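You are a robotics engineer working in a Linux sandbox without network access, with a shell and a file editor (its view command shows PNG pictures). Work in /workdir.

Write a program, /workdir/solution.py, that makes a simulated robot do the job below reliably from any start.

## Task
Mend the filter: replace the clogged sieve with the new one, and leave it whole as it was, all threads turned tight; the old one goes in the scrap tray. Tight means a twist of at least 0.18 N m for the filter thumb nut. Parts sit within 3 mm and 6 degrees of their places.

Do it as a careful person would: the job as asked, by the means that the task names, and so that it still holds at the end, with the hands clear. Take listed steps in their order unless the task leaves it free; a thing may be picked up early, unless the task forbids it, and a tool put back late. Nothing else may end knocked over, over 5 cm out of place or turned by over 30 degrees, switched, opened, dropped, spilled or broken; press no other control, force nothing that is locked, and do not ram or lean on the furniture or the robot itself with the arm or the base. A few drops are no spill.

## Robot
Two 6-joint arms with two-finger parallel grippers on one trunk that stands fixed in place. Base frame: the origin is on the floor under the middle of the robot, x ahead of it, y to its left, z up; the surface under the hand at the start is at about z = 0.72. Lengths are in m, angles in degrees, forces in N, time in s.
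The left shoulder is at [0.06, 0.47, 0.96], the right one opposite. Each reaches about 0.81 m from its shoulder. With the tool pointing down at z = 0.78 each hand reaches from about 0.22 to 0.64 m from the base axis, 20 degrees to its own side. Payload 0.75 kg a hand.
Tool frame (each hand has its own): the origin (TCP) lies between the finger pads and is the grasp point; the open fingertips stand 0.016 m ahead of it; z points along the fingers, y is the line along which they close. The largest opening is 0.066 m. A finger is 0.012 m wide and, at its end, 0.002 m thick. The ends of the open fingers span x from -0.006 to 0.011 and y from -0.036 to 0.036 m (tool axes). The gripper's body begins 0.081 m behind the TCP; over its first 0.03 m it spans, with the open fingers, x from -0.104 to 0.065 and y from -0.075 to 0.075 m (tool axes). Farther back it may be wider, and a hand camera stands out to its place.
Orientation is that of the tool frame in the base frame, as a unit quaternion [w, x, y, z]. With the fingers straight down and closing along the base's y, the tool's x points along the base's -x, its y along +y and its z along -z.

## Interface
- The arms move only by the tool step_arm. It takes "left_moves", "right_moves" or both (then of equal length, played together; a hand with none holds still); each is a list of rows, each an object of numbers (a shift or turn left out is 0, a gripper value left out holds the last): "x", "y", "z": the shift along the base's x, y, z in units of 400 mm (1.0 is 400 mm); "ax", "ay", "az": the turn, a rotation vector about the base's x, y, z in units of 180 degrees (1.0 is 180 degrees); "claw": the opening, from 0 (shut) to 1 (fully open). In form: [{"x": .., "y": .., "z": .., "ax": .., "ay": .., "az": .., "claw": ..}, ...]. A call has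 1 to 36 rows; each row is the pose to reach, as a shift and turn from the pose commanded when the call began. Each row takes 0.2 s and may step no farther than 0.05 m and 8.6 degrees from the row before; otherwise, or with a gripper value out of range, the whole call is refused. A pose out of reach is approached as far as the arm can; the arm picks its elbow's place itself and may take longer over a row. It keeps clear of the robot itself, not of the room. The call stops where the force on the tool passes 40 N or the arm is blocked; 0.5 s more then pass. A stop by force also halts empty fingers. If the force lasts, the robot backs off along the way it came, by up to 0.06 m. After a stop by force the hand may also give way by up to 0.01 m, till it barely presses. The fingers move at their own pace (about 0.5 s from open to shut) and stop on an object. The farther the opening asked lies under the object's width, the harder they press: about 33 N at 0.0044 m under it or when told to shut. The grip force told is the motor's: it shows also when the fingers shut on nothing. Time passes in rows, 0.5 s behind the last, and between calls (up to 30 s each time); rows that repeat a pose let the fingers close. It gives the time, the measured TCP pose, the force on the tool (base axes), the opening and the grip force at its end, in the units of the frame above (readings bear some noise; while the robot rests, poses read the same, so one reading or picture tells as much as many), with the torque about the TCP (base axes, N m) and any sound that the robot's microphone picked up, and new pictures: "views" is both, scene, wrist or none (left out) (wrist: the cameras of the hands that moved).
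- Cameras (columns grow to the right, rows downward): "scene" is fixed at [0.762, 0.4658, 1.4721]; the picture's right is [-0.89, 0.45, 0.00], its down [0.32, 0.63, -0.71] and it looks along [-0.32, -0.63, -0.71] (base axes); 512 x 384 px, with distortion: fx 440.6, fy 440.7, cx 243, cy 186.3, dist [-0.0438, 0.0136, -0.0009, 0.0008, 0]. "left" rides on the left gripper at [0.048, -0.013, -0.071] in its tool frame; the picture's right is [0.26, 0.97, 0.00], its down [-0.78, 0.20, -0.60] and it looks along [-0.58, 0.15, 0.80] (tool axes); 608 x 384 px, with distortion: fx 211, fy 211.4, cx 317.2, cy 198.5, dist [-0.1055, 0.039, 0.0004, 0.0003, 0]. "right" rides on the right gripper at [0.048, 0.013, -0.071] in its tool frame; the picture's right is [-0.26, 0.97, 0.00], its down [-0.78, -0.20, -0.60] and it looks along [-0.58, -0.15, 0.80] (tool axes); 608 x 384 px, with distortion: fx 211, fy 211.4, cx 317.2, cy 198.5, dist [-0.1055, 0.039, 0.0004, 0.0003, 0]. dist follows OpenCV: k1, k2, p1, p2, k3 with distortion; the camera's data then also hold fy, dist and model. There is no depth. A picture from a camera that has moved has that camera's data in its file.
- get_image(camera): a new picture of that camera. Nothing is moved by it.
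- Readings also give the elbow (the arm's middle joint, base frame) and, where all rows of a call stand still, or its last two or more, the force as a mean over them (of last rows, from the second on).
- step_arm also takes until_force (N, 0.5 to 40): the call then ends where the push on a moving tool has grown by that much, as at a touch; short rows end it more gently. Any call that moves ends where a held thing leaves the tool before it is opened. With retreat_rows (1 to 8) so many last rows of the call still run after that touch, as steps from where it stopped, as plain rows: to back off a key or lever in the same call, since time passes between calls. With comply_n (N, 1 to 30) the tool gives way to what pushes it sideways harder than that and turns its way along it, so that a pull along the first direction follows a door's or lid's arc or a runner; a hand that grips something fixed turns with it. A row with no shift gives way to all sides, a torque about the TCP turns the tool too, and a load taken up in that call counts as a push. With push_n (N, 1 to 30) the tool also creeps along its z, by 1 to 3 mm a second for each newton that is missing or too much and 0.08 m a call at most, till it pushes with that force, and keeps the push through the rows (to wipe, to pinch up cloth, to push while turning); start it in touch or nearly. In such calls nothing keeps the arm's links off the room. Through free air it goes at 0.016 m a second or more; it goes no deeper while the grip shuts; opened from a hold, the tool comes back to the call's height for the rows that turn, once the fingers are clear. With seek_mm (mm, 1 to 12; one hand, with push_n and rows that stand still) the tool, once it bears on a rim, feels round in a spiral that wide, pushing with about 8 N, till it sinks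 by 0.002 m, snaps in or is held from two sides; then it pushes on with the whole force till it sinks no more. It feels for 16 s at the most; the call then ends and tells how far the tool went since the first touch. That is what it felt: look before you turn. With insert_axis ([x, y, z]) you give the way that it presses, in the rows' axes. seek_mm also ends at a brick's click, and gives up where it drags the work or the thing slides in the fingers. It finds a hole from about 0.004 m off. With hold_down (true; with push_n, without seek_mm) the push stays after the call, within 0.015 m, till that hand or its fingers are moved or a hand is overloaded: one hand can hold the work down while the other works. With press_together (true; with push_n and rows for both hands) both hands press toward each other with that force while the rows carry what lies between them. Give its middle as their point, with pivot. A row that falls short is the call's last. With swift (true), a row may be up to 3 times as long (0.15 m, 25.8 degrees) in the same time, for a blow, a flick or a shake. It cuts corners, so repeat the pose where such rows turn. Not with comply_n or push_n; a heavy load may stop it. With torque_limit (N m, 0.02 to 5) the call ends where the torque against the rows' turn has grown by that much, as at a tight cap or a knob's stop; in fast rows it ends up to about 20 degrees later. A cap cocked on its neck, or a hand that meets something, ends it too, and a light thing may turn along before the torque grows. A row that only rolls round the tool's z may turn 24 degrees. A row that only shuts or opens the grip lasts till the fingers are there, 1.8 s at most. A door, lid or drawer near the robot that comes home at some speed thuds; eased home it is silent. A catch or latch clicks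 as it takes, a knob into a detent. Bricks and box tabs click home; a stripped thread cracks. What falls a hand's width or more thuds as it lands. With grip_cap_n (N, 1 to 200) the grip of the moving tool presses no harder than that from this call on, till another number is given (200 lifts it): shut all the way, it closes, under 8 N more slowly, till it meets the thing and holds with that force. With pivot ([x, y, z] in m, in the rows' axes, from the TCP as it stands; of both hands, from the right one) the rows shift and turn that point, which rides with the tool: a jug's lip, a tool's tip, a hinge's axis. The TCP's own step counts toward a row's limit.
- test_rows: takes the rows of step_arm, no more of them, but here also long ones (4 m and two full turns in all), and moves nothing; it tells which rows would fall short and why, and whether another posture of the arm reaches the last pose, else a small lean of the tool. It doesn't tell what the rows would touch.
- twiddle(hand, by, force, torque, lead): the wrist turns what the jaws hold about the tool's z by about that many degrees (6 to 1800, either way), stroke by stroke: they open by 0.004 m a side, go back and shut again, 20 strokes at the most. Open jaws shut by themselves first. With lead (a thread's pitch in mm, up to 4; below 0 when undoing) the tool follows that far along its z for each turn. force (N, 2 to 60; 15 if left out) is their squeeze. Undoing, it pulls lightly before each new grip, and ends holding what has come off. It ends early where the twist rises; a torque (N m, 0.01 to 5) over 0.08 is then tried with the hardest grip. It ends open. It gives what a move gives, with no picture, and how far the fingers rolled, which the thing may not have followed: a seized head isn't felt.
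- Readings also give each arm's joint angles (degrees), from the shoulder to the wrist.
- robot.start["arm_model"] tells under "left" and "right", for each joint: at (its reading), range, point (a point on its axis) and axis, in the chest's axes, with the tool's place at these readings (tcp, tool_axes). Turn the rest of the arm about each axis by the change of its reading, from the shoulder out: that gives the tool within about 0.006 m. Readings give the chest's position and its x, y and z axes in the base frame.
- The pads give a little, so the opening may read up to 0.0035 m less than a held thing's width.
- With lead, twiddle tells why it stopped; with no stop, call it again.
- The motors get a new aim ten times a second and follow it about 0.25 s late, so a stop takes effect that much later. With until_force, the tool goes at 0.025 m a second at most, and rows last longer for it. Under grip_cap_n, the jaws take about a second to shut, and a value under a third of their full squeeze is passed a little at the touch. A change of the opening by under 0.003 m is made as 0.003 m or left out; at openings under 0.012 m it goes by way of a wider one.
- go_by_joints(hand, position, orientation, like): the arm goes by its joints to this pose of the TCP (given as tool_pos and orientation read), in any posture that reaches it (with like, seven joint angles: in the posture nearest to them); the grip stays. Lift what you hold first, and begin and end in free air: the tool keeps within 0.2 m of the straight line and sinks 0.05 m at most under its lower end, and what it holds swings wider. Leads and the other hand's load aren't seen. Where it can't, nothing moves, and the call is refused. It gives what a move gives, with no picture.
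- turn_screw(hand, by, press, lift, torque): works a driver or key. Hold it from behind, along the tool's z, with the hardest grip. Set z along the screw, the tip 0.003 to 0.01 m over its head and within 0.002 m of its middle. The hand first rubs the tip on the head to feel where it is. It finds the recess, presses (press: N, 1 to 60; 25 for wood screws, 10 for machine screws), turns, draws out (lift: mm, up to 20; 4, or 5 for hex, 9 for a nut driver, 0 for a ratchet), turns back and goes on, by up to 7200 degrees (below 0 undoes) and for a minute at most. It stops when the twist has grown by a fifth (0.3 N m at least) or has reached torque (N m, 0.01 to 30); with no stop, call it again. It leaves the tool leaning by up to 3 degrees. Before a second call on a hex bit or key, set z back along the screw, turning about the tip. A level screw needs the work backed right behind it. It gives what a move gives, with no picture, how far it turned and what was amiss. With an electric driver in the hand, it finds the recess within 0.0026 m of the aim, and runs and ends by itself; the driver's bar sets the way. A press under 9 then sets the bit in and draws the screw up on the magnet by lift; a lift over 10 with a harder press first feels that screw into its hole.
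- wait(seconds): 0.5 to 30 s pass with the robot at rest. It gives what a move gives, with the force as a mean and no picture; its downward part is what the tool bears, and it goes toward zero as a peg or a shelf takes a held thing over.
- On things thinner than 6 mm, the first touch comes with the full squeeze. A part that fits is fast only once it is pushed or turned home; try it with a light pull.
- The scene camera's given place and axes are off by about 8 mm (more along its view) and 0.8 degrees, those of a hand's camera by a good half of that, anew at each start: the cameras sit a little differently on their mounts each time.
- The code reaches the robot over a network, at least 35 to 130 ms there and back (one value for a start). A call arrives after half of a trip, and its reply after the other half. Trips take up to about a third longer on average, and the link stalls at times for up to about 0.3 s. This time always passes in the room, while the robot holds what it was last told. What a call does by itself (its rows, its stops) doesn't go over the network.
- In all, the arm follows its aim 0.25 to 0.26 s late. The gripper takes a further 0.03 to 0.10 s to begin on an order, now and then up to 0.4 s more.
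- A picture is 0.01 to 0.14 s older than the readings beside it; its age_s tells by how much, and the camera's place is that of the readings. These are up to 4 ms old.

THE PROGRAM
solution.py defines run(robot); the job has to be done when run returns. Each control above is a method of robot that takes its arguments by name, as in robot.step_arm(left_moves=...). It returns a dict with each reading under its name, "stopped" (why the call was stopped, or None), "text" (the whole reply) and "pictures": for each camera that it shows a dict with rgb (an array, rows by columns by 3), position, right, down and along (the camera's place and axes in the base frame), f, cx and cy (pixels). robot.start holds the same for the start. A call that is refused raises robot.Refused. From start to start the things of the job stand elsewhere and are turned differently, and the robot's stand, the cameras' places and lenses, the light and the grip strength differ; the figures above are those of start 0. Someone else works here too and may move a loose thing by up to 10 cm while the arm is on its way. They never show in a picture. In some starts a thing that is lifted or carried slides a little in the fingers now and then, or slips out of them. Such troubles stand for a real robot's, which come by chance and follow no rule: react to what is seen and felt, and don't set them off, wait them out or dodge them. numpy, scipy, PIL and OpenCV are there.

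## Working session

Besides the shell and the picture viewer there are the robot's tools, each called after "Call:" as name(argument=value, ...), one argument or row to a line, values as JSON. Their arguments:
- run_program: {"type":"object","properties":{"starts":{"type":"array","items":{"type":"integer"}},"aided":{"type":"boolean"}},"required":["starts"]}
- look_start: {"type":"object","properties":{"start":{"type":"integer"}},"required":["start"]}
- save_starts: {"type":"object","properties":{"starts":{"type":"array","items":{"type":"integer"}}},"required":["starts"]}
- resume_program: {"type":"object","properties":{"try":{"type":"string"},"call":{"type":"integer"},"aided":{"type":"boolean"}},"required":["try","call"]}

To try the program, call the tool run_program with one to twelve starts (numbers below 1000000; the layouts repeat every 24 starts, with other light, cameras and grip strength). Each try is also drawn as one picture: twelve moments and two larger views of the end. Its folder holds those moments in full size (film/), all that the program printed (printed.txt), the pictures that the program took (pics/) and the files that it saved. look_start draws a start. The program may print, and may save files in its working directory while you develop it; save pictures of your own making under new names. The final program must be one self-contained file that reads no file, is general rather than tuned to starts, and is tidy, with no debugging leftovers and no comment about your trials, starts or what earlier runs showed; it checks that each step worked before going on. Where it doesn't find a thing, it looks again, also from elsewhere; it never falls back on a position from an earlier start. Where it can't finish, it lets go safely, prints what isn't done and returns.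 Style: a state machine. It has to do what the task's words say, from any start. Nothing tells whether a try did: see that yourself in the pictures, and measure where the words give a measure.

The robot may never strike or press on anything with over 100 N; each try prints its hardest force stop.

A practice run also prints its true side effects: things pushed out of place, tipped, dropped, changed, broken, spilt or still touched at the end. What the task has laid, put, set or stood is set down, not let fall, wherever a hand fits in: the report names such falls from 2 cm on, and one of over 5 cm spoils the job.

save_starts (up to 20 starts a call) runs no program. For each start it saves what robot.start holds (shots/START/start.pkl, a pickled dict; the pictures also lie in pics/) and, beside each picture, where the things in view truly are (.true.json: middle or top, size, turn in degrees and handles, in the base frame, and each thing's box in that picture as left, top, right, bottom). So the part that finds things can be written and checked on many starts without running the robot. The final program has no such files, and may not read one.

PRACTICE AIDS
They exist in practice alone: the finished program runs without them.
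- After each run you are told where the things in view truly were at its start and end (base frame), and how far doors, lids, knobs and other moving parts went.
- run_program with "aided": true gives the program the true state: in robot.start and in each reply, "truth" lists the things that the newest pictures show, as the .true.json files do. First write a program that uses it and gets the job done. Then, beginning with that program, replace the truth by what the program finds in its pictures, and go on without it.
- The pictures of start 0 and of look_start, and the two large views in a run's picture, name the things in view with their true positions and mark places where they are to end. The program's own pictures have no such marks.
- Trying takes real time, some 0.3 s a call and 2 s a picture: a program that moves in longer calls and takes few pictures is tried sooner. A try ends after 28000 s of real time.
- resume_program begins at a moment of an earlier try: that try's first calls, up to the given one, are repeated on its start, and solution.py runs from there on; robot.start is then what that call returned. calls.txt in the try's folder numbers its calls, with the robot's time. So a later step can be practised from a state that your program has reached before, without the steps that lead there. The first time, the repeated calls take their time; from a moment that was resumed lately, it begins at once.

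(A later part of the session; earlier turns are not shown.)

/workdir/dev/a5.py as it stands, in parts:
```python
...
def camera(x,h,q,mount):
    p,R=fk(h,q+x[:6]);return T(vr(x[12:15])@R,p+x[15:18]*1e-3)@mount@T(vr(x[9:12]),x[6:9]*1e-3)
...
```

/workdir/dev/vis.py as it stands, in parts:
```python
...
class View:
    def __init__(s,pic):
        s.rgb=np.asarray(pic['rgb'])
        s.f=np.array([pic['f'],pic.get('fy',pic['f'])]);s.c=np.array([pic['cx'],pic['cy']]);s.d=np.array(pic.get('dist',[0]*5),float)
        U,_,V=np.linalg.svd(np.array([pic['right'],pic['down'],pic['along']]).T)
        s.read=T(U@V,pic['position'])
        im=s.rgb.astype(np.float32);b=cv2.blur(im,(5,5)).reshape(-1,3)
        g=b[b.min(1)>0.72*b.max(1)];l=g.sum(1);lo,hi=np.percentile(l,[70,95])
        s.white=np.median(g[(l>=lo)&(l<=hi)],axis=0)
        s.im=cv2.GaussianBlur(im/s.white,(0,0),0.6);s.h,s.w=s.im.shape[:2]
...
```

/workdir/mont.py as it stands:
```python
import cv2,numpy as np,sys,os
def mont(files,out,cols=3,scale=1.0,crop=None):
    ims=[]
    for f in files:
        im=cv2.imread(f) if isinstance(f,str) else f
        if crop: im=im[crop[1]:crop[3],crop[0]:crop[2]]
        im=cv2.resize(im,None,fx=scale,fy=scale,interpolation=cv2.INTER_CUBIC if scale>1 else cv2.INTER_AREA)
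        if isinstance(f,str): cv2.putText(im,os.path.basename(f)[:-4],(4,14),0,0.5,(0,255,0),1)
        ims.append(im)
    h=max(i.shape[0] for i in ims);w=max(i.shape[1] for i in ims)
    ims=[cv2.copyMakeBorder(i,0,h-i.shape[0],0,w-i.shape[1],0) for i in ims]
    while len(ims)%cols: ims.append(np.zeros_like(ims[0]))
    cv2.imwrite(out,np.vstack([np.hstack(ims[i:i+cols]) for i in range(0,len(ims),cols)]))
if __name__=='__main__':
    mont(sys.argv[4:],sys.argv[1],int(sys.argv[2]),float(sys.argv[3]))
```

```bash
mkdir -p /workdir/src; cd /workdir/src; cat > 10_geometry.py <<'EOF'
import itertools
from dataclasses import dataclass

import cv2
import numpy as np
from scipy.optimize import least_squares
from scipy.spatial.transform import Rotation

# --------------------------------------------------------------------------------------
# Geometry. Poses are 4 x 4 matrices, lengths are metres, angles are degrees.
# --------------------------------------------------------------------------------------

UP = np.array([0.0, 0.0, 1.0])


def pose(rotation=np.eye(3), position=(0, 0, 0)):
    matrix = np.eye(4)
    matrix[:3, :3], matrix[:3, 3] = rotation, position
    return matrix


def shift(x=0.0, y=0.0, z=0.0):
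    return pose(position=(x, y, z))


def rot_y(angle):
    c, s = np.cos(np.radians(angle)), np.sin(np.radians(angle))
    return np.array([[c, 0, s], [0, 1, 0], [-s, 0, c]])


def rot_z(angle):
    c, s = np.cos(np.radians(angle)), np.sin(np.radians(angle))
    return np.array([[c, -s, 0], [s, c, 0], [0, 0, 1]])


def from_vector(turn):
    return Rotation.from_rotvec(turn, degrees=True).as_matrix()


def to_vector(rotation):
    return Rotation.from_matrix(rotation).as_rotvec(degrees=True)


def twist(values):
    """The pose for three shifts and a rotation vector."""
    return pose(from_vector(values[3:]), values[:3])


def untwist(matrix):
    return np.r_[matrix[:3, 3], to_vector(matrix[:3, :3])]


def inverse(matrix):
    return pose(matrix[:3, :3].T, -matrix[:3, :3].T @ matrix[:3, 3])


def apply(matrix, points):
    return np.asarray(points) @ matrix[:3, :3].T + matrix[:3, 3]


def unit(vectors):
    return vectors / np.maximum(np.linalg.norm(vectors, axis=-1, keepdims=True), 1e-12)


def heading(vector):
    return float(np.degrees(np.arctan2(vector[1], vector[0])))


def wrap(angle, period=360.0):
    return (angle + period / 2) % period - period / 2


def tilt(matrix):
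    return float(np.degrees(np.arccos(np.clip(matrix[2, 2], -1, 1))))


def upright(matrix):
    return pose(rot_z(heading(matrix[:3, 0])), matrix[:3, 3])


def apart(a, b):
    """The level distance between two poses."""
    return float(np.linalg.norm(a[:2, 3] - b[:2, 3]))


def hand_pose(position, yaw, lean=0.0):
    """Fingers down, the camera looking towards `yaw`, the tips swung that way by `lean`."""
    return pose(rot_z(yaw) @ rot_y(180 - lean), position)


# The arm: base turn, shoulder, elbow, forearm roll, wrist pitch, wrist roll.
UPPER_ARM = np.array([0.0595, 0.0, 0.3])
FOREARM = 0.3
WRIST_TO_TCP = 0.1998
REACH = 0.598


def forward(shoulder, q):
    upper = rot_z(q[0]) @ rot_y(q[1])
    fore = upper @ rot_y(q[2])
    hand = fore @ rot_z(q[3]) @ rot_y(q[4]) @ rot_z(q[5])
    return pose(hand, shoulder + upper @ UPPER_ARM + fore[:, 2] * FOREARM
                + hand[:, 2] * WRIST_TO_TCP)


def backward(shoulder, tool):
    wrist = tool[:3, 3] - tool[:3, 2] * WRIST_TO_TCP - shoulder
    upper, crook = np.linalg.norm(UPPER_ARM), np.arctan2(UPPER_ARM[0], UPPER_ARM[2])
    bend = np.arccos(np.clip((wrist @ wrist - upper ** 2 - FOREARM ** 2)
                             / (2 * upper * FOREARM), -1, 1))
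    rise = (np.arctan2(np.hypot(*wrist[:2]), wrist[2])
            - np.arctan2(FOREARM * np.sin(bend), upper + FOREARM * np.cos(bend)))
    base, pitch, elbow = heading(wrist), np.degrees(rise - crook), np.degrees(bend + crook)
    rest = (rot_z(base) @ rot_y(pitch + elbow)).T @ tool[:3, :3]
    return np.array([base, pitch, elbow, heading(rest[:2, 2]), tilt(rest),
                     heading((-rest[2, 0], rest[2, 1]))])


def jacobian(kinematics, q, point=np.zeros(3)):
    """Motion of a point of the tool, and the tool's turn, for one degree of each joint."""
    here = kinematics(q)
    columns = []
    for step in np.eye(6) * 0.01:
        there = kinematics(q + step)
        columns.append(np.r_[apply(there, point) - apply(here, point),
                             to_vector(there[:3, :3] @ here[:3, :3].T)] / 0.01)
    return np.array(columns).T
EOF
cat > 20_vision.py <<'EOF'


# --------------------------------------------------------------------------------------
# Vision: edge models of the things are fitted to the pictures.
# --------------------------------------------------------------------------------------

RED, BLUE, YELLOW, DARK, LIGHT = range(5)
HUES = np.array([(1, -0.5, -0.5), (-0.5, -0.5, 1), (0.5, 0.5, -1),
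                 (-0.33, -0.33, -0.33), (0.33, 0.33, 0.33)], np.float32)


class Shot:
    """A picture, balanced so that the board is white, and the pose of its camera."""

    def __init__(self, picture):
        self.focal = np.array([picture["f"], picture.get("fy", picture["f"])])
        self.centre = np.array([picture["cx"], picture["cy"]])
        self.dist = np.array(picture.get("dist", np.zeros(5)), float)
        left, _, right = np.linalg.svd(
            np.array([picture["right"], picture["down"], picture["along"]]).T)
        self.camera = pose(left @ right, picture["position"])
        rgb = np.asarray(picture["rgb"], np.float32)
        smooth = cv2.blur(rgb, (5, 5)).reshape(-1, 3)
        grey = smooth[smooth.min(1) >= 0.72 * smooth.max(1)]
        level = grey.sum(1)
        low, high = np.percentile(level, [75, 96])
        white = np.median(grey[(level >= low) & (level <= high)], axis=0)
        self.image = cv2.GaussianBlur(rgb / np.maximum(white, 40), (0, 0), 0.6)
        self.size = np.array(self.image.shape[1::-1])
        self.hidden = np.zeros(self.image.shape[:2], bool)
        self._slopes = {}

    def pixels(self, points):
        """Pixels of points given in the camera's frame."""
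        x = points[..., :2] / np.maximum(points[..., 2:], 1e-3)
        a, b = x[..., :1], x[..., 1:]
        r = a * a + b * b
        k1, k2, p1, p2, k3 = self.dist
        skew = np.concatenate([2 * p1 * a * b + p2 * (r + 2 * a * a),
                               p1 * (r + 2 * b * b) + 2 * p2 * a * b], -1)
        return (x * (1 + r * (k1 + r * (k2 + r * k3))) + skew) * self.focal + self.centre

    def project(self, points):
        return self.pixels(apply(inverse(self.camera), points))

    def on_plane(self, pixels, height):
        """Where the rays through the pixels meet a level plane."""
        pixels = np.asarray(pixels, float)
        ray = np.concatenate([(pixels - self.centre) / self.focal,
                              np.ones(pixels.shape[:-1] + (1,))], -1)
        for _ in range(15):
            ray[..., :2] += 0.8 * (pixels - self.pixels(ray)) / self.focal
        ray = ray @ self.camera[:3, :3].T
        eye = self.camera[:3, 3]
        return eye + ray * (height - eye[2]) / np.minimum(ray[..., 2:], -1e-3)

    def index(self, pixels):
        """Rows, columns and whether each pixel is in plain view."""
        inside = ((pixels > 3) & (pixels < self.size - 4)).all(-1)
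        cell = np.clip(pixels + 0.5, 0, self.size - 1).astype(int)
        return cell[..., 1], cell[..., 0], inside & ~self.hidden[cell[..., 1], cell[..., 0]]

    def colours(self, pixels):
        pixels = np.clip(pixels, -1e4, 1e4).astype(np.float32)
        return cv2.remap(self.image, pixels[..., 0], pixels[..., 1], cv2.INTER_CUBIC,
                         borderMode=cv2.BORDER_REPLICATE)

    def slopes(self, blur):
        """Slopes of each hue, scaled so that they equal the contrast of a step."""
        if blur not in self._slopes:
            hues = cv2.GaussianBlur(self.image, (0, 0), blur) @ HUES.T
            hues *= 2.5 * float(np.hypot(blur, 1.2))
            self._slopes[blur] = np.gradient(hues, axis=1), np.gradient(hues, axis=0)
        return self._slopes[blur]

    def hide(self, points, margin):
        """Leave out what lies behind the convex hull of these points."""
        hull = cv2.convexHull(self.project(points).clip(-3000, 3000).astype(np.int32))
        mask = cv2.fillConvexPoly(np.zeros(self.hidden.shape, np.uint8), hull, 1)
        self.hidden |= cv2.dilate(mask, np.ones((2 * margin + 1,) * 2, np.uint8)) > 0


def circle(radius, x=0.0, count=36):
    angles = (np.arange(count) + 0.5) * 2 * np.pi / count
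    return np.c_[x + radius * np.cos(angles), radius * np.sin(angles)]


def oblong(half_x, half_y, radius, count=4):
    corners = [(1, 1), (-1, 1), (-1, -1), (1, -1)]
    return np.array([(sx * (half_x - radius) + radius * np.cos(angle),
                      sy * (half_y - radius) + radius * np.sin(angle))
                     for k, (sx, sy) in enumerate(corners)
                     for angle in (np.linspace(0, 1, count) + k) * np.pi / 2])


class Prism:
    """An upright convex solid. `far`, `near`, `foot` and `side` give the hue that falls off
    outwards across the far and near top edge, the near bottom edge and the outline's sides."""

    def __init__(self, outline, bottom, top, far=None, near=None, foot=None, side=None,
                 opaque=True, step=0.003):
        self.outline, self.bottom, self.top, self.step = outline, bottom, top, step
        self.far, self.near, self.foot, self.side, self.opaque = far, near, foot, side, opaque
        sides = np.roll(outline, -1, 0) - outline
        self.along = np.c_[unit(sides), np.zeros(len(sides))]
        self.out = np.cross(self.along, UP)
        counts = np.maximum(1, np.round(np.linalg.norm(sides, axis=1) / step)).astype(int)
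        self.face = np.repeat(np.arange(len(sides)), counts)
        parts = np.concatenate([(np.arange(n) + 0.5) / n for n in counts])
        self.rim = outline[self.face] + sides[self.face] * parts[:, None]
        self.normals = np.r_[self.out, [UP, -UP]]
        self.offsets = np.r_[(self.out[:, :2] * outline).sum(1), top, -bottom]

    def edges(self, eye):
        """Points, tangents, outward directions and hue of each edge as seen from `eye`."""
        facing = self.out @ eye > self.offsets[:-2]
        front = facing[self.face]
        for chosen, height, hue in ((~front, self.top, self.far), (front, self.top, self.near),
                                    (front, self.bottom, self.foot)):
            if hue is not None and chosen.any():
                face = self.face[chosen]
                yield (np.c_[self.rim[chosen], np.full(len(face), height)],
                       self.along[face], self.out[face], hue)
        if self.side is not None:
            heights = np.arange(self.bottom + self.step / 2, self.top, self.step)
            ones = np.ones((len(heights), 1))
            for k in np.nonzero(facing != np.roll(facing, 1))[0]:
                yield (np.c_[ones * self.outline[k], heights], ones * UP,
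                       ones * unit(self.out[k] + self.out[k - 1]), self.side)

    def covers(self, eye, points, grow=0.0):
        """Whether the solid stands between the eye and each point."""
        rays = points - eye
        rates = rays @ self.normals.T
        times = (self.offsets + grow - self.normals @ eye) / np.where(rates == 0, 1e-12, rates)
        end = 1 - 0.0015 / np.linalg.norm(rays, axis=1)
        return (np.where(rates < 0, times, 0).max(1)
                < np.minimum(np.where(rates >= 0, times, 1).min(1), end))

    def distance(self, points):
        return (points @ self.normals.T - self.offsets).max(-1)


class Line:
    """A straight edge that is always in view."""
    opaque = False

    def __init__(self, start, end, outward, hue, count):
        ones = np.ones((count, 1))
        self.edge = (np.linspace(start, end, count), ones * unit(np.subtract(end, start)),
                     ones * outward, hue)

    def edges(self, eye):
        yield self.edge


@dataclass
class Fit:
    pose: np.ndarray
    quality: float          # the share of the model's edge that was found, 0 to 1
    count: int              # edge points in view
    information: np.ndarray  # inverse covariance of a twist in the model's frame


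def spread(level, height, tip, yaw, pivot=(0, 0, 0)):
    """Columns of twists that span how far a pose may be off, turning about `pivot`."""
    columns = np.diag([level, level, height, tip, tip, yaw]).astype(float)
    columns[:3, 3:] = np.cross(pivot, np.radians(columns[3:, 3:])).T
    return columns


def visible_edges(shot, model, place, others=(), masked=True):
    """The model's edge points in view, with their pixels, normals in the picture and hues."""
    seen = inverse(shot.camera) @ place
    eye = inverse(seen)[:3, 3]
    pieces = []
    for solid in model:
        for points, along, out, hue in solid.edges(eye):
            free = np.ones(len(points), bool)
            for other in model:
                if other is not solid and other.opaque:
                    free &= ~other.covers(eye, points + 0.0005 * out)
            pieces.append((points[free], along[free], out[free], np.full(free.sum(), hue)))
    if not pieces:
        return np.zeros((0, 3)), np.zeros((0, 2)), np.zeros((0, 2)), np.zeros(0, int)
    points, along, out, hues = (np.concatenate(piece) for piece in zip(*pieces))
    pixels = shot.pixels(apply(seen, points))
    normals = unit(shot.pixels(apply(seen, points + 1e-4 * along)) - pixels) @ [[0, -1], [1, 0]]
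    outward = shot.pixels(apply(seen, points + 1e-4 * out)) - pixels
    normals *= np.sign((outward * normals).sum(1))[:, None]
    free = apply(seen, points)[:, 2] > 0.02
    if masked:
        free &= shot.index(pixels)[2]
    for solids, where in others:
        into = inverse(where) @ place
        for solid in solids:
            if solid.opaque:
                free &= ~solid.covers(apply(into, eye), apply(into, points), 0.001)
    return points[free], pixels[free], normals[free], hues[free]


def nearest_edges(shot, pixels, normals, hues, reach):
    """Offset along each normal, and strength, of the best edge within `reach` pixels."""
    steps = np.arange(-reach - 1, reach + 1.01, 0.5)
    profile = (shot.colours(pixels[:, None] + normals[:, None] * steps[:, None])
               * HUES[hues][:, None]).sum(2)
    fall = profile[:, :-2] - profile[:, 2:]
    before, middle, after, steps = fall[:, :-2], fall[:, 1:-1], fall[:, 2:], steps[2:-2]
    peaks = np.where((middle >= before) & (middle >= after), np.maximum(middle, 0), 0)
    best = (np.sqrt(peaks) * np.exp(-0.5 * (steps / reach) ** 2)).argmax(1)
    at = np.arange(len(pixels)), best
    curve = np.minimum(before[at] - 2 * middle[at] + after[at], -1e-6)
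    return steps[best] + 0.5 * np.clip(0.5 * (before[at] - after[at]) / curve, -1, 1), peaks[at]


def hunt(shot, model, place, doubt, others=(), seed=0, size=500):
    """A coarse search over the poses that `doubt` allows; returns their coefficients."""
    random = np.random.default_rng(seed)
    points, _, normals, hues = visible_edges(shot, model, place, others, masked=False)
    if len(points) < 8:
        return np.zeros(6)
    some = random.permutation(len(points))[:160]
    points, normals, hues = points[some], normals[some], hues[some]
    seen = inverse(shot.camera) @ place
    trials = random.normal(size=(4 * size, 6))
    trials[0] = 0
    for blur, jitter in ((4, 0.15), (4, 0.1), (2.5, 0.08), (2.5, 0.05), (2.5, 0.04),
                         (1.2, 0.03), (1.2, 0.02), (1.2, 0.0)):
        twists = trials @ doubt.T
        moved = points @ from_vector(twists[:, 3:]).transpose(0, 2, 1) + twists[:, None, :3]
        rows, columns, free = shot.index(shot.pixels(apply(seen, moved)))
        right, down = shot.slopes(blur)
        fall = -(right[rows, columns, hues] * normals[:, 0]
                 + down[rows, columns, hues] * normals[:, 1])
        scores = np.where(free, np.tanh(fall / 0.15), 0.2).mean(1) - 0.004 * (trials ** 2).sum(1)
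        elite = trials[np.argsort(-scores)[:size // 12]]
        a, b, c = elite[random.integers(len(elite), size=(3, size))]
        trials = a + 0.5 * (b - c) + jitter * random.normal(size=(size, 6))
        trials[:len(elite)] = elite
    return trials[0]


def refine(shot, model, place, doubt, others=(), start=np.zeros(6), reaches=(6, 4, 3, 3, 3)):
    """Pull the model's edges onto the picture's, within what `doubt` allows."""
    state = np.array(start, float)
    for reach in reaches:
        current = place @ twist(doubt @ state)
        points, pixels, normals, hues = visible_edges(shot, model, current, others)
        if len(points) < 8:
            return Fit(current, 0.0, len(points), np.zeros((6, 6)))
        offsets, strength = nearest_edges(shot, pixels, normals, hues, reach)
        rates = np.stack([((shot.project(apply(current @ twist(step), points)) - pixels)
                           * normals).sum(1) / step.sum()
                          for step in np.diag([1e-5] * 3 + [1e-3] * 3)], 1)
        trust = np.clip(strength / 0.06, 0, 1) * (strength > 0.012)
        scaled, change = rates @ doubt, np.zeros(6)
        for _ in range(6):
            weights = trust / (1 + ((offsets - scaled @ change) / (0.25 * reach)) ** 2) ** 2
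            change = np.linalg.solve(scaled.T @ (scaled * weights[:, None]) + np.eye(6),
                                     scaled.T @ (weights * offsets) - state)
        state += change
    misses = offsets - scaled @ change
    quality = (np.clip(strength / 0.04, 0, 1) * np.exp(-0.5 * (misses / 0.8) ** 2)).mean()
    return Fit(place @ twist(doubt @ state), float(quality), len(points),
               rates.T @ (rates * weights[:, None]))


def locate(shot, model, place, doubt, others=(), hunts=1, enough=0.75):
    """The best fit near `place`: by refining first, then after coarse searches."""
    best = refine(shot, model, place, doubt, others)
    for seed in range(hunts):
        if best.quality >= enough and best.count >= 30:
            break
        fit = refine(shot, model, place, doubt, others,
                     hunt(shot, model, place, doubt, others, seed))
        best = max(best, fit, key=lambda f: f.quality * min(f.count, 30))
    return best
EOF
cat > 30_parts.py <<'EOF'


# --------------------------------------------------------------------------------------
# The things. Each has its origin in the middle of its foot.
# --------------------------------------------------------------------------------------

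BOARD_TOP = 0.728
STUD_X, STUD_TOP = 0.06, 0.105
TIP = 0.016


def moved(model, x=0.0, z=0.0):
    return [Prism(s.outline + (x, 0), s.bottom + z, s.top + z, s.far, s.near, s.foot, s.side,
                  s.opaque, s.step) for s in model]


PLATE = [Prism(oblong(0.0849, 0.0449, 0.002, 2), 0, 0.014, far=DARK)]
STUDS = [Prism(circle(0.004, x, 12), 0.014, STUD_TOP) for x in (-STUD_X, STUD_X)]
NUT = [Prism(circle(0.0137), 0.0045, 0.0136, far=RED, foot=RED, side=RED, step=0.002)]
BAR = [Prism(oblong(0.0748, 0.0158, 0.010), 0.0016, 0.0112, far=DARK, foot=DARK)]
DOME = [Prism(circle(0.0285), 0, 0.054), Prism(circle(0.0109), 0.06, 0.074, far=LIGHT)]
WHOLE = (PLATE + STUDS + moved(DOME, z=0.016) + moved(BAR, z=0.076)
         + moved(NUT, -STUD_X, 0.088) + moved(NUT, STUD_X, 0.088))


def finger_corners(side, opening, back):
    """The four corners of a finger's cross-section at a distance `back` from its tip."""
    inner = opening / 2
    return np.array([(x, side * y, TIP - back)
                     for x in (-0.0014 - 0.365 * back, 0.0081 + 0.213 * back)
                     for y in (inner, inner + 0.0028 + 0.413 * back)])


def finger_edges(opening):
    lines = []
    for side in (-1, 1):
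        tip, low, high = (finger_corners(side, opening, back) for back in (0, 0.002, 0.03))
        lines += [Line(tip[0] + (0.0015, 0, 0), tip[2] - (0.0025, 0, 0), UP, DARK, 6),
                  Line(low[0], high[0] + (0, side * 0.0031, 0), (-1, 0, 0), DARK, 12),
                  Line(low[3], high[3], (1, side, 0), DARK, 12)]
    return lines
EOF
cat > 40_arm.py <<'EOF'


# --------------------------------------------------------------------------------------
# The arms: calibration against the pictures, and moves that allow for the joints' friction.
# --------------------------------------------------------------------------------------

FULL_OPENING = 0.066
STIFFNESS = np.radians([80.0, 80.0, 80.0, 25.0, 25.0, 12.0])    # N m for each degree
STICK_SLIP = 0.16                                               # scatter of a joint's move


class Interrupted(Exception):
    """The robot ended a move early."""


class Arm:
    def __init__(self, robot, side):
        self.robot, self.side, self.reply = robot, side, robot.start
        self.shoulder = np.array([0.06, 0.47 if side == "left" else -0.47, 0.96])
        self.command = self.q
        self.droop = np.array([0.0, -1.1, -0.6, 0.0, 0.0, 0.0])
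        self.friction = np.array([0.35, 0.75, 0.35, 0.2, 0.2, 0.36])
        self.claw = FULL_OPENING
        self.mount = inverse(self.read) @ Shot(robot.start["pictures"][side]).camera
        self.errors = np.zeros(15)      # joint zeros, shift of the base, twist of the camera

    # ---- readings

    @property
    def read(self):
        w, x, y, z = self.reply[self.side + "_orientation"]
        return pose(Rotation.from_quat([x, y, z, w]).as_matrix(),
                    self.reply[self.side + "_tool_pos"])

    @property
    def q(self):
        return backward(self.shoulder, self.read)

    @property
    def opening(self):
        return self.reply[self.side + "_opening"]

    @property
    def tool(self):
        return self.tool_at(self.q)

    def tool_at(self, q, errors=None):
        errors = self.errors if errors is None else errors
        return forward(self.shoulder + errors[6:9], q + errors[:6])

    def camera_at(self, q, errors=None):
        errors = self.errors if errors is None else errors
        return self.tool_at(q, errors) @ self.mount @ twist(errors[9:])

    def joints(self, tool):
        q = backward(self.shoulder + self.errors[6:9], tool) - self.errors[:6]
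        q[5] = wrap(q[5])
        return q

    def reaches(self, tool, margin=0.0):
        q = self.joints(tool)
        wrist = forward(np.zeros(3), q) @ shift(z=-WRIST_TO_TCP)
        return (np.linalg.norm(wrist[:3, 3]) < REACH - margin and q[1] < 67 and q[2] < 150
                and abs(q[3]) < 80 and 12 < q[4] < 120 and abs(q[5]) < 171)

    def look(self):
        picture = self.robot.get_image(camera=self.side)["pictures"][self.side]
        shot = Shot(picture)
        shot.camera = self.camera_at(self.q)
        return shot

    def hide_fingers(self, shot):
        for side in (-1, 1):
            corners = [finger_corners(side, self.opening, back) for back in (0, 0.03, 0.06)]
            shot.hide(apply(self.tool, np.concatenate(corners)), 4)
        return shot

    # ---- moves

    def send(self, commands, **options):
        """One call of step_arm for each 36 joint commands."""
        for first in range(0, len(commands), 36):
            origin, rows = forward(self.shoulder, self.command), []
            for command in commands[first:first + 36]:
                goal = forward(self.shoulder, command)
                values = np.r_[(goal[:3, 3] - origin[:3, 3]) / 0.4,
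                               to_vector(goal[:3, :3] @ origin[:3, :3].T) / 180,
                               np.clip(self.claw / FULL_OPENING, 0, 1)]
                rows.append(dict(zip(("x", "y", "z", "ax", "ay", "az", "claw"), values.tolist())))
            self.reply = self.robot.step_arm(**{self.side + "_moves": rows}, **options)
            self.command = np.array(command)
            if self.reply["stopped"]:
                self.command = self.q + self.droop
                raise Interrupted(self.reply["stopped"])

    def drive(self, path, free=True, extra=0.0, rests=0):
        """Follow joint positions, each joint led by its friction. `extra` loads the last one."""
        start = position = self.q
        command, way, commands = self.command, np.zeros(6), []
        for goal in path:
            moves = np.abs(goal - position) > 0.04
            way = np.where(moves, np.sign(goal - position), way)
            position = np.where(moves, goal, position)
            command = np.where(moves, goal + self.droop + way * self.friction, command)
            commands.append(command)
        commands[-1] = commands[-1] + extra
        self.send(self.smooth(commands) + commands[-1:] * rests)
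        if free:
            surprise = np.clip(np.where(way != 0, position - self.q, 0), -3, 3)
            stuck = np.abs(self.q - start) < 0.03
            self.droop += np.where(stuck, surprise + 0.05 * way, 0.6 * surprise)
            self.friction = np.clip(self.friction + 0.1 * way * surprise.clip(-0.5, 0.5), 0.1, 1.3)

    def smooth(self, commands):
        """Split steps that would be too long for a row."""
        result, last = [], self.command
        for command in commands:
            step = untwist(inverse(forward(self.shoulder, last)) @ forward(self.shoulder, command))
            only_rolls = np.abs(command - last)[:5].max() < 1e-9
            turn = max(np.linalg.norm(step[3:]), abs(command[5] - last[5]))
            count = int(np.ceil(max(np.linalg.norm(step[:3]) / 0.04,
                                    turn / (22 if only_rolls else 7.5), 1)))
            result += [last + (command - last) * (k + 1) / count for k in range(count)]
            last = command
        return result

    def line(self, start, end, pace):
        """Joint positions that take the TCP along a straight line."""
        a, b = self.tool_at(start), self.tool_at(end)
        count = int(np.ceil(max(np.linalg.norm(a[:3, 3] - b[:3, 3]) / pace,
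                                np.abs(end - start).max() / 7, 1)))
        path = []
        for share in np.arange(1, count + 1) / count:
            q = start + share * (end - start)
            tool = pose(self.tool_at(q)[:3, :3], a[:3, 3] + share * (b[:3, 3] - a[:3, 3]))
            path.append(self.joints(tool))
            path[-1][5] = q[5] + wrap(path[-1][5] - q[5])
        return path

    def move(self, *goals, pace=0.025, **options):
        path, last = [], self.q
        for goal in goals:
            path += self.line(last, self.joints(goal), pace)
            last = path[-1]
        self.drive(path, **options)

    def settle(self, goal, level=0.0006, height=0.001, turn=1.0, point=np.zeros(3), tries=10):
        """Creep up on a pose, each time with the joints that promise the least error."""
        scale = 1 / np.array([level, level, height, turn, turn, turn])
        subsets = np.array(list(itertools.product((False, True), repeat=6))[1:])
        for attempt in range(tries + 1):
            tool = self.tool
            error = scale * np.r_[apply(goal, point) - apply(tool, point),
                                  to_vector(goal[:3, :3] @ tool[:3, :3].T)]
            worst = max(np.hypot(*error[:2]), abs(error[2]), np.hypot(*error[3:5]), abs(error[5]))
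            if worst < 1 or attempt == tries:
                return worst
            rates = scale[:, None] * jacobian(self.tool_at, self.q, point)
            choices = []
            for subset in subsets:
                step = np.zeros(6)
                step[subset] = np.linalg.lstsq(rates[:, subset], error, rcond=None)[0]
                scatter = STICK_SLIP ** 2 * (rates[:, subset] ** 2).sum()
                cost = ((error - rates @ step) ** 2).sum() + 0.15 * scatter
                choices.append((cost + 0.05 * (step ** 2).sum(), step))
            self.drive([self.q + min(choices, key=lambda choice: choice[0])[1]])

    def roll(self, angle, **options):
        """Turn the wrist alone to this reading."""
        command = self.command.copy()
        command[5] = angle
        self.send(self.smooth([command]), **options)

    def grip(self, opening, **options):
        self.claw = opening
        self.send([self.command] * 3, **options)


def calibrate(arms, sightings, mounts, housing):
    """Find the arms' errors and the housing's pose that explain the pictures best.

    sightings: (arm, joints, housing in the camera's frame, information)
    mounts: (arm, tool in the camera's frame, information)
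    """
    likely = np.r_[3, 1.0, 1.0, 4, 4, 4, 0.006, 0.006, 0.004, [0.006] * 3, [0.6] * 3]
    floor = np.diag([0.0003] * 3 + [0.1] * 3) ** 2

    def whiten(information):
        covariance = 4 * np.linalg.inv(information + np.diag([1e3] * 3 + [1e-3] * 3)) + floor
        return np.linalg.cholesky(np.linalg.inv(covariance)).T

    sighting_weights = [whiten(entry[-1]) for entry in sightings]
    mount_weights = [whiten(entry[-1]) for entry in mounts]

    def unpack(x):
        errors = {arm: x[15 * k:15 * k + 15] * likely for k, arm in enumerate(arms)}
        return errors, housing @ pose(rot_z(x[-1] * 5), (x[-3] * 0.01, x[-2] * 0.01, 0))

    def residuals(x):
        errors, place = unpack(x)
        result = [x[:-3], 0.1 * x[-3:]]
        for (arm, q, seen, _), weight in zip(sightings, sighting_weights):
            result.append(weight @ untwist(inverse(arm.camera_at(q, errors[arm]) @ seen) @ place))
        for (arm, seen, _), weight in zip(mounts, mount_weights):
            result.append(weight @ untwist(inverse(arm.mount @ twist(errors[arm][9:]) @ seen)))
        return np.concatenate(result)

    start = np.concatenate([arm.errors / likely for arm in arms] + [np.zeros(3)])
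    errors, place = unpack(least_squares(residuals, start, loss="soft_l1", f_scale=2,
                                         max_nfev=25).x)
    for arm in arms:
        arm.errors = errors[arm]
    return place
EOF
cd ..; cat > build.sh <<'EOF'
#!/bin/bash
cd /workdir; cat src/*.py > dev/core.py
EOF
chmod +x build.sh; ./build.sh
cat > dev/harness.py <<'EOF'
import pickle,time,numpy as np
np.set_printoptions(precision=4,suppress=True,linewidth=170)
class Logged:
    def __init__(s,robot):
        s._r=robot;s.Refused=robot.Refused;s.start=robot.start;s.log=[('start',{},robot.start)];s.truth={}
    def __getattr__(s,n):
        def f(**kw):
            try: o=getattr(s._r,n)(**kw)
            except s.Refused as e:
                s.log.append((n,kw,('refused',str(e))));raise
            s.log.append((n,kw,o));s.lastreply=o;return o
        return f
    def note(s,k,v): s.log.append(('note',k,v))
    def save(s): pickle.dump(s.log,open('log.pkl','wb'))
    def tr(s,n):
        return [(t['centre'],t['yaw'],t['tilt']) for t in s.lastreply['truth'] if n in t['name'] and 'centre' in t]
EOF
cat > dev/exp.py <<'EOF'
from core import *
from harness import *
def survey(robot,a,H):
    S=[];Mo=[]
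    az=heading(H[:3,3]-a.shoulder);f=rot_z(az)[:,0]
    for k,(back,z,yaw,lean) in enumerate([(0.02,.93,0,0),(0.02,.90,70,0),(0.0,.90,150,0),(0.05,.89,0,15),(0.02,.90,-70,0),(0.01,.89,-150,0),(0.03,.88,0,-8)]):
        for b in np.arange(back,.3,.01):
            g=pose(rot_z(az)@rot_y(180-lean)@rot_z(-yaw),H[:3,3]-b*f+(0,0,z-.728))
            if a.reaches(g): break
        a.move(g,rests=1);s=a.look()
        if k<4:
            cam=s.camera;s.camera=inverse(a.tool)@cam
            F=locate(s,finger_edges(a.opening),np.eye(4),spread(.006,.006,.5,.5,s.camera[:3,3]) if k==0 else spread(.002,.002,.3,.3,s.camera[:3,3]),hunts=3)
            if F.quality>.6: Mo.append((a,inverse(s.camera)@F.pose,F.information))
            print('finger',round(F.quality,2),F.count,untwist(F.pose))
            if k==0: calibrate([a],[],Mo,H)
            s.camera=a.camera_at(a.q)
        a.hide_fingers(s)
        piv=apply(inverse(H),a.tool[:3,3])
        F=locate(s,WHOLE,H,spread(.008,.005,3.5,4,piv) if not S else spread(.004,.003,1.5,1.5,piv),hunts=4)
        print('sight',round(F.quality,2),F.count,untwist(inverse(H)@F.pose))
        if F.quality>.62:
            S.append((a,a.q,inverse(s.camera)@F.pose,F.information));H=calibrate([a],S,Mo,H)
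    print('errors',a.errors,'H',H[:3,3],heading(H[:3,0]))
    return H
def say(a,t):
    o=a.reply;h=a.side;print(t,'p',a.tool[:3,3],'F',o[h+'_contact_force'],'M',o[h+'_moment'],'open',o[h+'_opening'],o[h+'_grip_force'])
def snap(robot,a,tag):
    s=a.look();robot.note(tag,dict(camera=s.camera,tool=a.tool,opening=a.opening,q=a.q));return a.hide_fingers(s)
EOF
cat > solution.py <<'EOF'
import sys;sys.path.insert(0,'/workdir/dev')
from exp import *
def run(robot):
  robot=Logged(robot)
  try:
    t=[t for t in robot.start['truth'] if 'dome' in t['name']][0];H=pose(rot_z(t['yaw']),t['centre'][:2]+[.728])
    L=Arm(robot,'left');a=Arm(robot,'right')
    L.move(hand_pose((.35,.35,1.0),-20))
    H=survey(robot,a,H)
    N=H@shift(STUD_X,0,.088);az=heading(N[:3,3]-a.shoulder)
    a.claw=.05
    a.move(hand_pose(N[:3,3]+(0,0,.06),az))
    z=0
    for k in range(20):
        a.roll(165)
        g=pose(hand_pose((0,0,0),az)[:3,:3]@rot_z(a.q[5]+a.errors[5]),N[:3,3]+(0,0,z+.0185))
        if k==0: a.move(g@shift(z=-.012),pace=.01);a.settle(g@shift(z=-.012),.001,.002)
        n0=len(robot.log);e=a.settle(g,.0007,.001,1.5);n1=len(robot.log)
        s=snap(robot,a,'nut');F=locate(s,NUT,N@shift(z=z),spread(.002,.002,.01,.01))
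        print('k',k,'settle',round(e,2),n1-n0,'nutfit',round(F.quality,2),(F.pose[:3,3]-N[:3,3])*1e3,'intool',(inverse(a.tool)@F.pose)[:3,3]*1e3)
        a.grip(0);P=[a.tool[:3,3]]
        for to in (55,-55,-165): a.roll(to);P.append(a.tool[:3,3])
        print('   orbit',((np.array(P)-g[:3,3])*1e3).round(1).tolist(),a.opening,robot.tr('nut')[-1:],robot.tr('housing'))
        z+=.00125*330/360
        if z>.009:
            c=a.command.copy();z0=a.tool[2,3];a.move(shift(z=.006)@a.tool,free=False);print('   lift',(a.tool[2,3]-z0)*1e3,robot.tr('nut')[-1:],a.reply['right_contact_force'])
            if a.tool[2,3]-z0>.003: break
            a.send([c])
        a.grip(.05)
    a.move(shift(z=.03)@a.tool);snap(robot,a,'held');say(a,'up');print(robot.tr('nut'))
  finally: robot.save()
EOF
```

```text
(no output)
```

Call:
run_program(
  starts=[13],
  aided=true,
)

```text
start 13: the program crashed; ended at 101 s after 65 calls; force stops 0; side effects: none; picture: runs/008_start13/film.png
truly, at the start (base frame, m): filter housing middle [0.385, -0.124, 0.78], turned -130.0 degrees; new sieve middle [0.542, 0.103, 0.755], turned -132.0 degrees; baffle ring middle [0.377, -0.117, 0.775], turned -130.0 degrees; filter dome middle [0.377, -0.117, 0.782], turned -130.0 degrees; clamp bar middle [0.377, -0.117, 0.81], turned -130.0 degrees; filter thumb nut middle [0.415, -0.071, 0.823], turned -130.0 degrees; filter thumb nut middle [0.339, -0.164, 0.823], turned -130.0 degrees; scrap tray top [0.251, -0.247, 0.732], turned -132.0 degrees; filter service board middle [0.381, -0.074, 0.724], turned -132.0 degrees; scrap tray middle [0.251, -0.247, 0.74], turned -132.0 degrees; filter leaflet middle [0.616, -0.279, 0.853], turned -131.0 degrees
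truly, at the end (base frame, m): filter housing middle [0.306, -0.168, 0.78], turned 104.0 degrees; new sieve middle [0.542, 0.103, 0.755], turned -132.0 degrees; baffle ring middle [0.316, -0.165, 0.775], turned 94.0 degrees; filter dome middle [0.316, -0.165, 0.782], turned 104.0 degrees; clamp bar middle [0.316, -0.165, 0.81], turned 104.0 degrees; filter thumb nut middle [0.331, -0.224, 0.823], turned 106.0 degrees; filter thumb nut middle [0.301, -0.107, 0.826], turned 11.0 degrees; clogged sieve middle [0.317, -0.165, 0.771], turned 106.0 degrees; scrap tray top [0.221, -0.279, 0.732], turned -134.0 degrees; filter service board middle [0.38, -0.074, 0.724], turned -132.0 degrees; scrap tray middle [0.221, -0.279, 0.74], turned -134.0 degrees; filter leaflet middle [0.616, -0.279, 0.853], turned -131.0 degrees
 0.0001 -0.     -0.     -0.0378  0.1165  0.0009]
sight 0.85 323 [ 0.0008  0.0013  0.0002  0.6167 -0.3357 -0.2755]
sight 0.75 196 [-0.0002  0.0009  0.0002  0.4686  0.1186  0.0166]
sight 0.76 272 [-0.0002  0.0003  0.0002  0.2708  0.129  -0.1511]
sight 0.8 360 [-0.0001 -0.0004  0.0006 -0.1599 -0.025  -0.036 ]
errors [ 0.0023 -0.3457  0.1105  5.1296  0.1488  2.7219 -0.     -0.      0.0002 -0.0023 -0.0011  0.0112 -0.2089 -0.05    0.1886] H [ 0.3661 -0.1052  0.728 ] -128.3045024440897
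k 0 settle 0.83 2 nutfit 0.51 [ 0.3652 -0.1695 -0.5039] intool [ 0.2787 -0.0988 18.187 ]
   orbit [[0.4, -0.1, -1.0], [-1.0, -0.1, -0.9], [0.7, -1.8, -0.6], [1.9, 0.6, -0.7]] 0.0248 [([0.339, -0.164, 0.824], -172.0, 0)] [([0.385, -0.124, 0.78], -130.0, 0)]
k 1 settle 0.6 3 nutfit 0.07 [-0.2734 -0.3237  1.4348] intool [-0.1584  0.5063 18.3938]
   orbit [[-0.4, -0.1, 0.5], [1.5, 0.2, 1.8], [-1.4, -0.9, 2.1], [1.4, -2.6, 6.7]] 0.0 [([0.337, -0.188, 0.825], -100.0, 0)] [([0.367, -0.135, 0.78], -109.0, 0)]
k 2 settle 0.85 2 nutfit 0.06 [-0.1485  0.0657  2.3405] intool [-0.0079 -0.0485 17.601 ]
   orbit [[-0.9, -0.5, -1.6], [0.1, 1.8, -4.0], [-6.5, 1.4, -3.9], [-4.6, -1.5, -2.8]] 0.0 [([0.337, -0.189, 0.825], 24.0, 0)] [([0.367, -0.136, 0.78], -110.0, 0)]
k 3 settle 2.37 10 nutfit 0.06 [-1.2575  0.7526  3.2513] intool [-1.486  -0.3798 20.7535]
   orbit [[-20.7, 13.4, -2.1], [-33.0, 28.4, -2.8], [-51.5, 33.4, -3.0], [-50.6, 29.1, -3.6]] 0.0 [([0.297, -0.153, 0.826], 110.0, 0)] [([0.356, -0.165, 0.78], 179.0, 0)]
Traceback (most recent call last):
  File "solution.py", line 18, in run
    n0=len(robot.log);e=a.settle(g,.0007,.001,1.5);n1=len(robot.log)
                        ~~~~~~~~^^^^^^^^^^^^^^^^^^
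  File "/workdir/dev/core.py", line 611, in settle
    self.drive([self.q + min(choices, key=lambda choice: choice[0])[1]])
    ~~~~~~~~~~^^^^^^^^^^^^^^^^^^^^^^^^^^^^^^^^^^^^^^^^^^^^^^^^^^^^^^^^^^
  File "/workdir/dev/core.py", line 552, in drive
    self.send(self.smooth(commands) + commands[-1:] * rests)
    ~~~~~~~~~^^^^^^^^^^^^^^^^^^^^^^^^^^^^^^^^^^^^^^^^^^^^^^^
  File "/workdir/dev/core.py", line 539, in send
    raise Interrupted(self.reply["stopped"])
core.Interrupted: stopped in row 1 (right hand): the held thing left the tool; the commanded pose is now the measured one
```

```bash
cd /workdir/runs; sed 's/  */ /g' $(ls -d */ | tail -1)printed.txt | head -36
```

```text
finger 0.96 60 [ 0.0053 0.0039 -0.0095 -0.0362 0.3195 -0.1667]
sight 0.78 365 [-0.002 0.0177 -0.0025 4.8955 -0.424 5.9302]
finger 0.89 60 [ 0.0001 -0. -0.0002 -0.0123 0.0947 -0.1125]
sight 0.71 291 [ 0.0006 0.001 -0.0001 0.5034 -0.1431 0.0227]
finger 0.86 60 [ 0. -0. -0. 0.0112 0.1107 -0.021 ]
sight 0.74 316 [ 0.0009 -0.0008 -0.0003 -0.2881 -0.108 0.0204]
finger 0.92 60 [ 0.0001 -0. -0. -0.0378 0.1165 0.0009]
sight 0.85 323 [ 0.0008 0.0013 0.0002 0.6167 -0.3357 -0.2755]
sight 0.75 196 [-0.0002 0.0009 0.0002 0.4686 0.1186 0.0166]
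sight 0.76 272 [-0.0002 0.0003 0.0002 0.2708 0.129 -0.1511]
sight 0.8 360 [-0.0001 -0.0004 0.0006 -0.1599 -0.025 -0.036 ]
errors [ 0.0023 -0.3457 0.1105 5.1296 0.1488 2.7219 -0. -0. 0.0002 -0.0023 -0.0011 0.0112 -0.2089 -0.05 0.1886] H [ 0.3661 -0.1052 0.728 ] -128.3045024440897
k 0 settle 0.83 2 nutfit 0.51 [ 0.3652 -0.1695 -0.5039] intool [ 0.2787 -0.0988 18.187 ]
 orbit [[0.4, -0.1, -1.0], [-1.0, -0.1, -0.9], [0.7, -1.8, -0.6], [1.9, 0.6, -0.7]] 0.0248 [([0.339, -0.164, 0.824], -172.0, 0)] [([0.385, -0.124, 0.78], -130.0, 0)]
k 1 settle 0.6 3 nutfit 0.07 [-0.2734 -0.3237 1.4348] intool [-0.1584 0.5063 18.3938]
 orbit [[-0.4, -0.1, 0.5], [1.5, 0.2, 1.8], [-1.4, -0.9, 2.1], [1.4, -2.6, 6.7]] 0.0 [([0.337, -0.188, 0.825], -100.0, 0)] [([0.367, -0.135, 0.78], -109.0, 0)]
k 2 settle 0.85 2 nutfit 0.06 [-0.1485 0.0657 2.3405] intool [-0.0079 -0.0485 17.601 ]
 orbit [[-0.9, -0.5, -1.6], [0.1, 1.8, -4.0], [-6.5, 1.4, -3.9], [-4.6, -1.5, -2.8]] 0.0 [([0.337, -0.189, 0.825], 24.0, 0)] [([0.367, -0.136, 0.78], -110.0, 0)]
k 3 settle 2.37 10 nutfit 0.06 [-1.2575 0.7526 3.2513] intool [-1.486 -0.3798 20.7535]
 orbit [[-20.7, 13.4, -2.1], [-33.0, 28.4, -2.8], [-51.5, 33.4, -3.0], [-50.6, 29.1, -3.6]] 0.0 [([0.297, -0.153, 0.826], 110.0, 0)] [([0.356, -0.165, 0.78], 179.0, 0)]
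Traceback (most recent call last):
 File "solution.py", line 18, in run
 n0=len(robot.log);e=a.settle(g,.0007,.001,1.5);n1=len(robot.log)
 ~~~~~~~~^^^^^^^^^^^^^^^^^^
 File "/workdir/dev/core.py", line 611, in settle
 self.drive([self.q + min(choices, key=lambda choice: choice[0])[1]])
 ~~~~~~~~~~^^^^^^^^^^^^^^^^^^^^^^^^^^^^^^^^^^^^^^^^^^^^^^^^^^^^^^^^^^
 File "/workdir/dev/core.py", line 552, in drive
 self.send(self.smooth(commands) + commands[-1:] * rests)
 ~~~~~~~~~^^^^^^^^^^^^^^^^^^^^^^^^^^^^^^^^^^^^^^^^^^^^^^^
 File "/workdir/dev/core.py", line 539, in send
 raise Interrupted(self.reply["stopped"])
```

```bash
cd /workdir/runs/008_start13; python3 - <<'EOF'
import pickle,sys
sys.path[:0]=['/workdir/dev','/workdir']
from exp import *
from mont import mont
L=pickle.load(open('log.pkl','rb'));ims=[]
on=False
for n,kw,o in L:
    if n=='note': on=True;continue
    if n=='get_image': ims.append(o['pictures']['right']['rgb'][:,:,::-1])
    if n=='step_arm' and on and len(ims)<10:
        r=kw['right_moves'];print(len(r),{k:round(v,3) for k,v in r[-1].items()},o['right_tool_pos'],o['right_joint angles'],o['right_opening'],o['right_contact_force'],[ (t['centre'],t['yaw']) for t in o['truth'] if 'housing' in t['name']])
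mont(ims[7:10],'/workdir/tmp/a.png',3)
EOF
```

```text
3 {'x': 0.0, 'y': 0.0, 'z': 0.0, 'ax': 0.0, 'ay': 0.0, 'az': 0.0, 'claw': 0.0} [0.341, -0.1611, 0.8317] [49.7, 24.5, 0.0, 101.8, -5.0, 54.7, 164.4] 0.0262 [0.5, 0.3, 4.8] [([0.385, -0.124, 0.78], -130.0)]
5 {'x': 0.0, 'y': 0.0, 'z': 0.0, 'ax': -0.033, 'ay': 0.018, 'az': 0.603, 'claw': 0.0} [0.3393, -0.1608, 0.8319] [49.9, 23.5, 0.0, 103.4, -5.2, 52.6, 56.4] 0.025 [1.2, 2.7, 9.9] [([0.385, -0.124, 0.78], -130.0)]
5 {'x': 0.0, 'y': 0.0, 'z': 0.0, 'ax': -0.033, 'ay': 0.018, 'az': 0.61, 'claw': 0.0} [0.3406, -0.163, 0.8317] [48.7, 23.4, 0.0, 103.6, -3.1, 52.3, -55.9] 0.0248 [-4.4, -4.9, 5.9] [([0.385, -0.124, 0.78], -130.0)]
6 {'x': 0.0, 'y': 0.0, 'z': 0.0, 'ax': -0.033, 'ay': 0.018, 'az': 0.61, 'claw': 0.0} [0.3423, -0.1607, 0.8318] [49.2, 24.5, 0.0, 101.7, -3.9, 54.5, -164.8] 0.0248 [-4.3, -3.4, 3.7] [([0.385, -0.124, 0.78], -130.0)]
3 {'x': 0.0, 'y': 0.0, 'z': 0.0, 'ax': 0.0, 'ay': 0.0, 'az': 0.0, 'claw': 0.758} [0.3421, -0.1609, 0.8308] [49.2, 24.6, 0.0, 101.7, -4.0, 54.4, -165.3] 0.05 [-0.2, 1.2, 3.4] [([0.385, -0.124, 0.78], -130.0)]
15 {'x': 0.0, 'y': 0.0, 'z': 0.0, 'ax': -0.009, 'ay': 0.005, 'az': 0.166, 'claw': 0.758} [0.3381, -0.1573, 0.8312] [50.2, 24.4, 0.0, 102.1, -4.9, 53.9, 164.6] 0.0496 [-5.2, -2.8, 4.2] [([0.367, -0.135, 0.78], -109.0)]
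1 {'x': 0.005, 'y': 0.002, 'z': 0.029, 'ax': 0.004, 'ay': -0.004, 'az': 0.007, 'claw': 0.758} [0.3409, -0.1632, 0.8312] [49.5, 24.4, 0.0, 102.1, -5.0, 54.7, 164.4] 0.05 [1.1, 2.5, -3.3] [([0.367, -0.135, 0.78], -109.0)]
1 {'x': 0.001, 'y': 0.008, 'z': 0.004, 'ax': 0.006, 'ay': -0.001, 'az': 0.001, 'claw': 0.758} [0.3407, -0.1615, 0.8321] [49.5, 24.3, 0.0, 102.0, -4.6, 54.4, 164.2] 0.05 [3.6, 4.5, -4.3] [([0.367, -0.135, 0.78], -109.0)]
1 {'x': -0.003, 'y': -0.003, 'z': 0.003, 'ax': -0.002, 'ay': 0.001, 'az': 0.0, 'claw': 0.758} [0.3401, -0.1611, 0.8339] [49.5, 24.0, 0.0, 102.1, -4.3, 54.6, 163.8] 0.05 [1.8, 3.6, -4.2] [([0.367, -0.135, 0.78], -109.0)]
3 {'x': 0.0, 'y': 0.0, 'z': 0.0, 'ax': 0.0, 'ay': 0.0, 'az': 0.0, 'claw': 0.0} [0.3401, -0.1613, 0.8342] [49.5, 24.0, 0.0, 102.0, -4.3, 54.7, 163.8] 0.0 [2.4, 3.5, -3.7] [([0.367, -0.135, 0.78], -109.0)]
5 {'x': 0.0, 'y': 0.0, 'z': 0.0, 'ax': -0.039, 'ay': 0.002, 'az': 0.599, 'claw': 0.0} [0.3417, -0.1606, 0.8356] [49.5, 22.9, 0.0, 103.5, -4.7, 52.2, 56.1] 0.0 [5.1, 8.5, -3.5] [([0.367, -0.135, 0.78], -109.0)]
5 {'x': 0.0, 'y': 0.0, 'z': 0.0, 'ax': -0.04, 'ay': 0.002, 'az': 0.61, 'claw': 0.0} [0.3386, -0.1622, 0.8355] [48.8, 22.9, 0.0, 103.5, -2.5, 53.0, -55.7] 0.0 [-1.4, -0.9, -4.2] [([0.367, -0.135, 0.78], -109.0)]
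5 {'x': 0.0, 'y': 0.0, 'z': 0.0, 'ax': -0.04, 'ay': 0.002, 'az': 0.61, 'claw': 0.0} [0.3417, -0.164, 0.8403] [48.8, 22.9, 0.0, 102.5, -3.6, 54.8, -165.0] 0.0 [-3.9, -3.6, -1.0] [([0.367, -0.135, 0.78], -109.0)]
3 {'x': 0.0, 'y': 0.0, 'z': 0.0, 'ax': 0.0, 'ay': 0.0, 'az': 0.0, 'claw': 0.758} [0.3402, -0.1563, 0.8421] [49.5, 22.9, 0.0, 102.0, -3.3, 54.3, -165.4] 0.0502 [-1.0, 1.3, -1.5] [([0.367, -0.135, 0.78], -109.0)]
15 {'x': 0.0, 'y': 0.0, 'z': 0.0, 'ax': -0.011, 'ay': 0.0, 'az': 0.166, 'claw': 0.758} [0.343, -0.1605, 0.8439] [49.3, 22.6, 0.0, 102.2, -4.4, 54.6, 165.0] 0.0503 [-1.8, -1.3, 2.2] [([0.367, -0.136, 0.78], -110.0)]
1 {'x': -0.009, 'y': 0.008, 'z': -0.021, 'ax': -0.006, 'ay': -0.002, 'az': 0.01, 'claw': 0.758} [0.3415, -0.1589, 0.8366] [49.8, 23.6, 0.0, 102.2, -5.1, 53.9, 165.3] 0.0503 [0.0, -0.3, 2.7] [([0.367, -0.136, 0.78], -110.0)]
1 {'x': -0.004, 'y': -0.007, 'z': -0.003, 'ax': -0.005, 'ay': 0.003, 'az': 0.005, 'claw': 0.758} [0.3405, -0.1606, 0.8343] [50.0, 23.9, 0.0, 102.2, -5.7, 54.4, 164.8] 0.0503 [-1.2, -2.3, 1.9] [([0.367, -0.136, 0.78], -110.0)]
```

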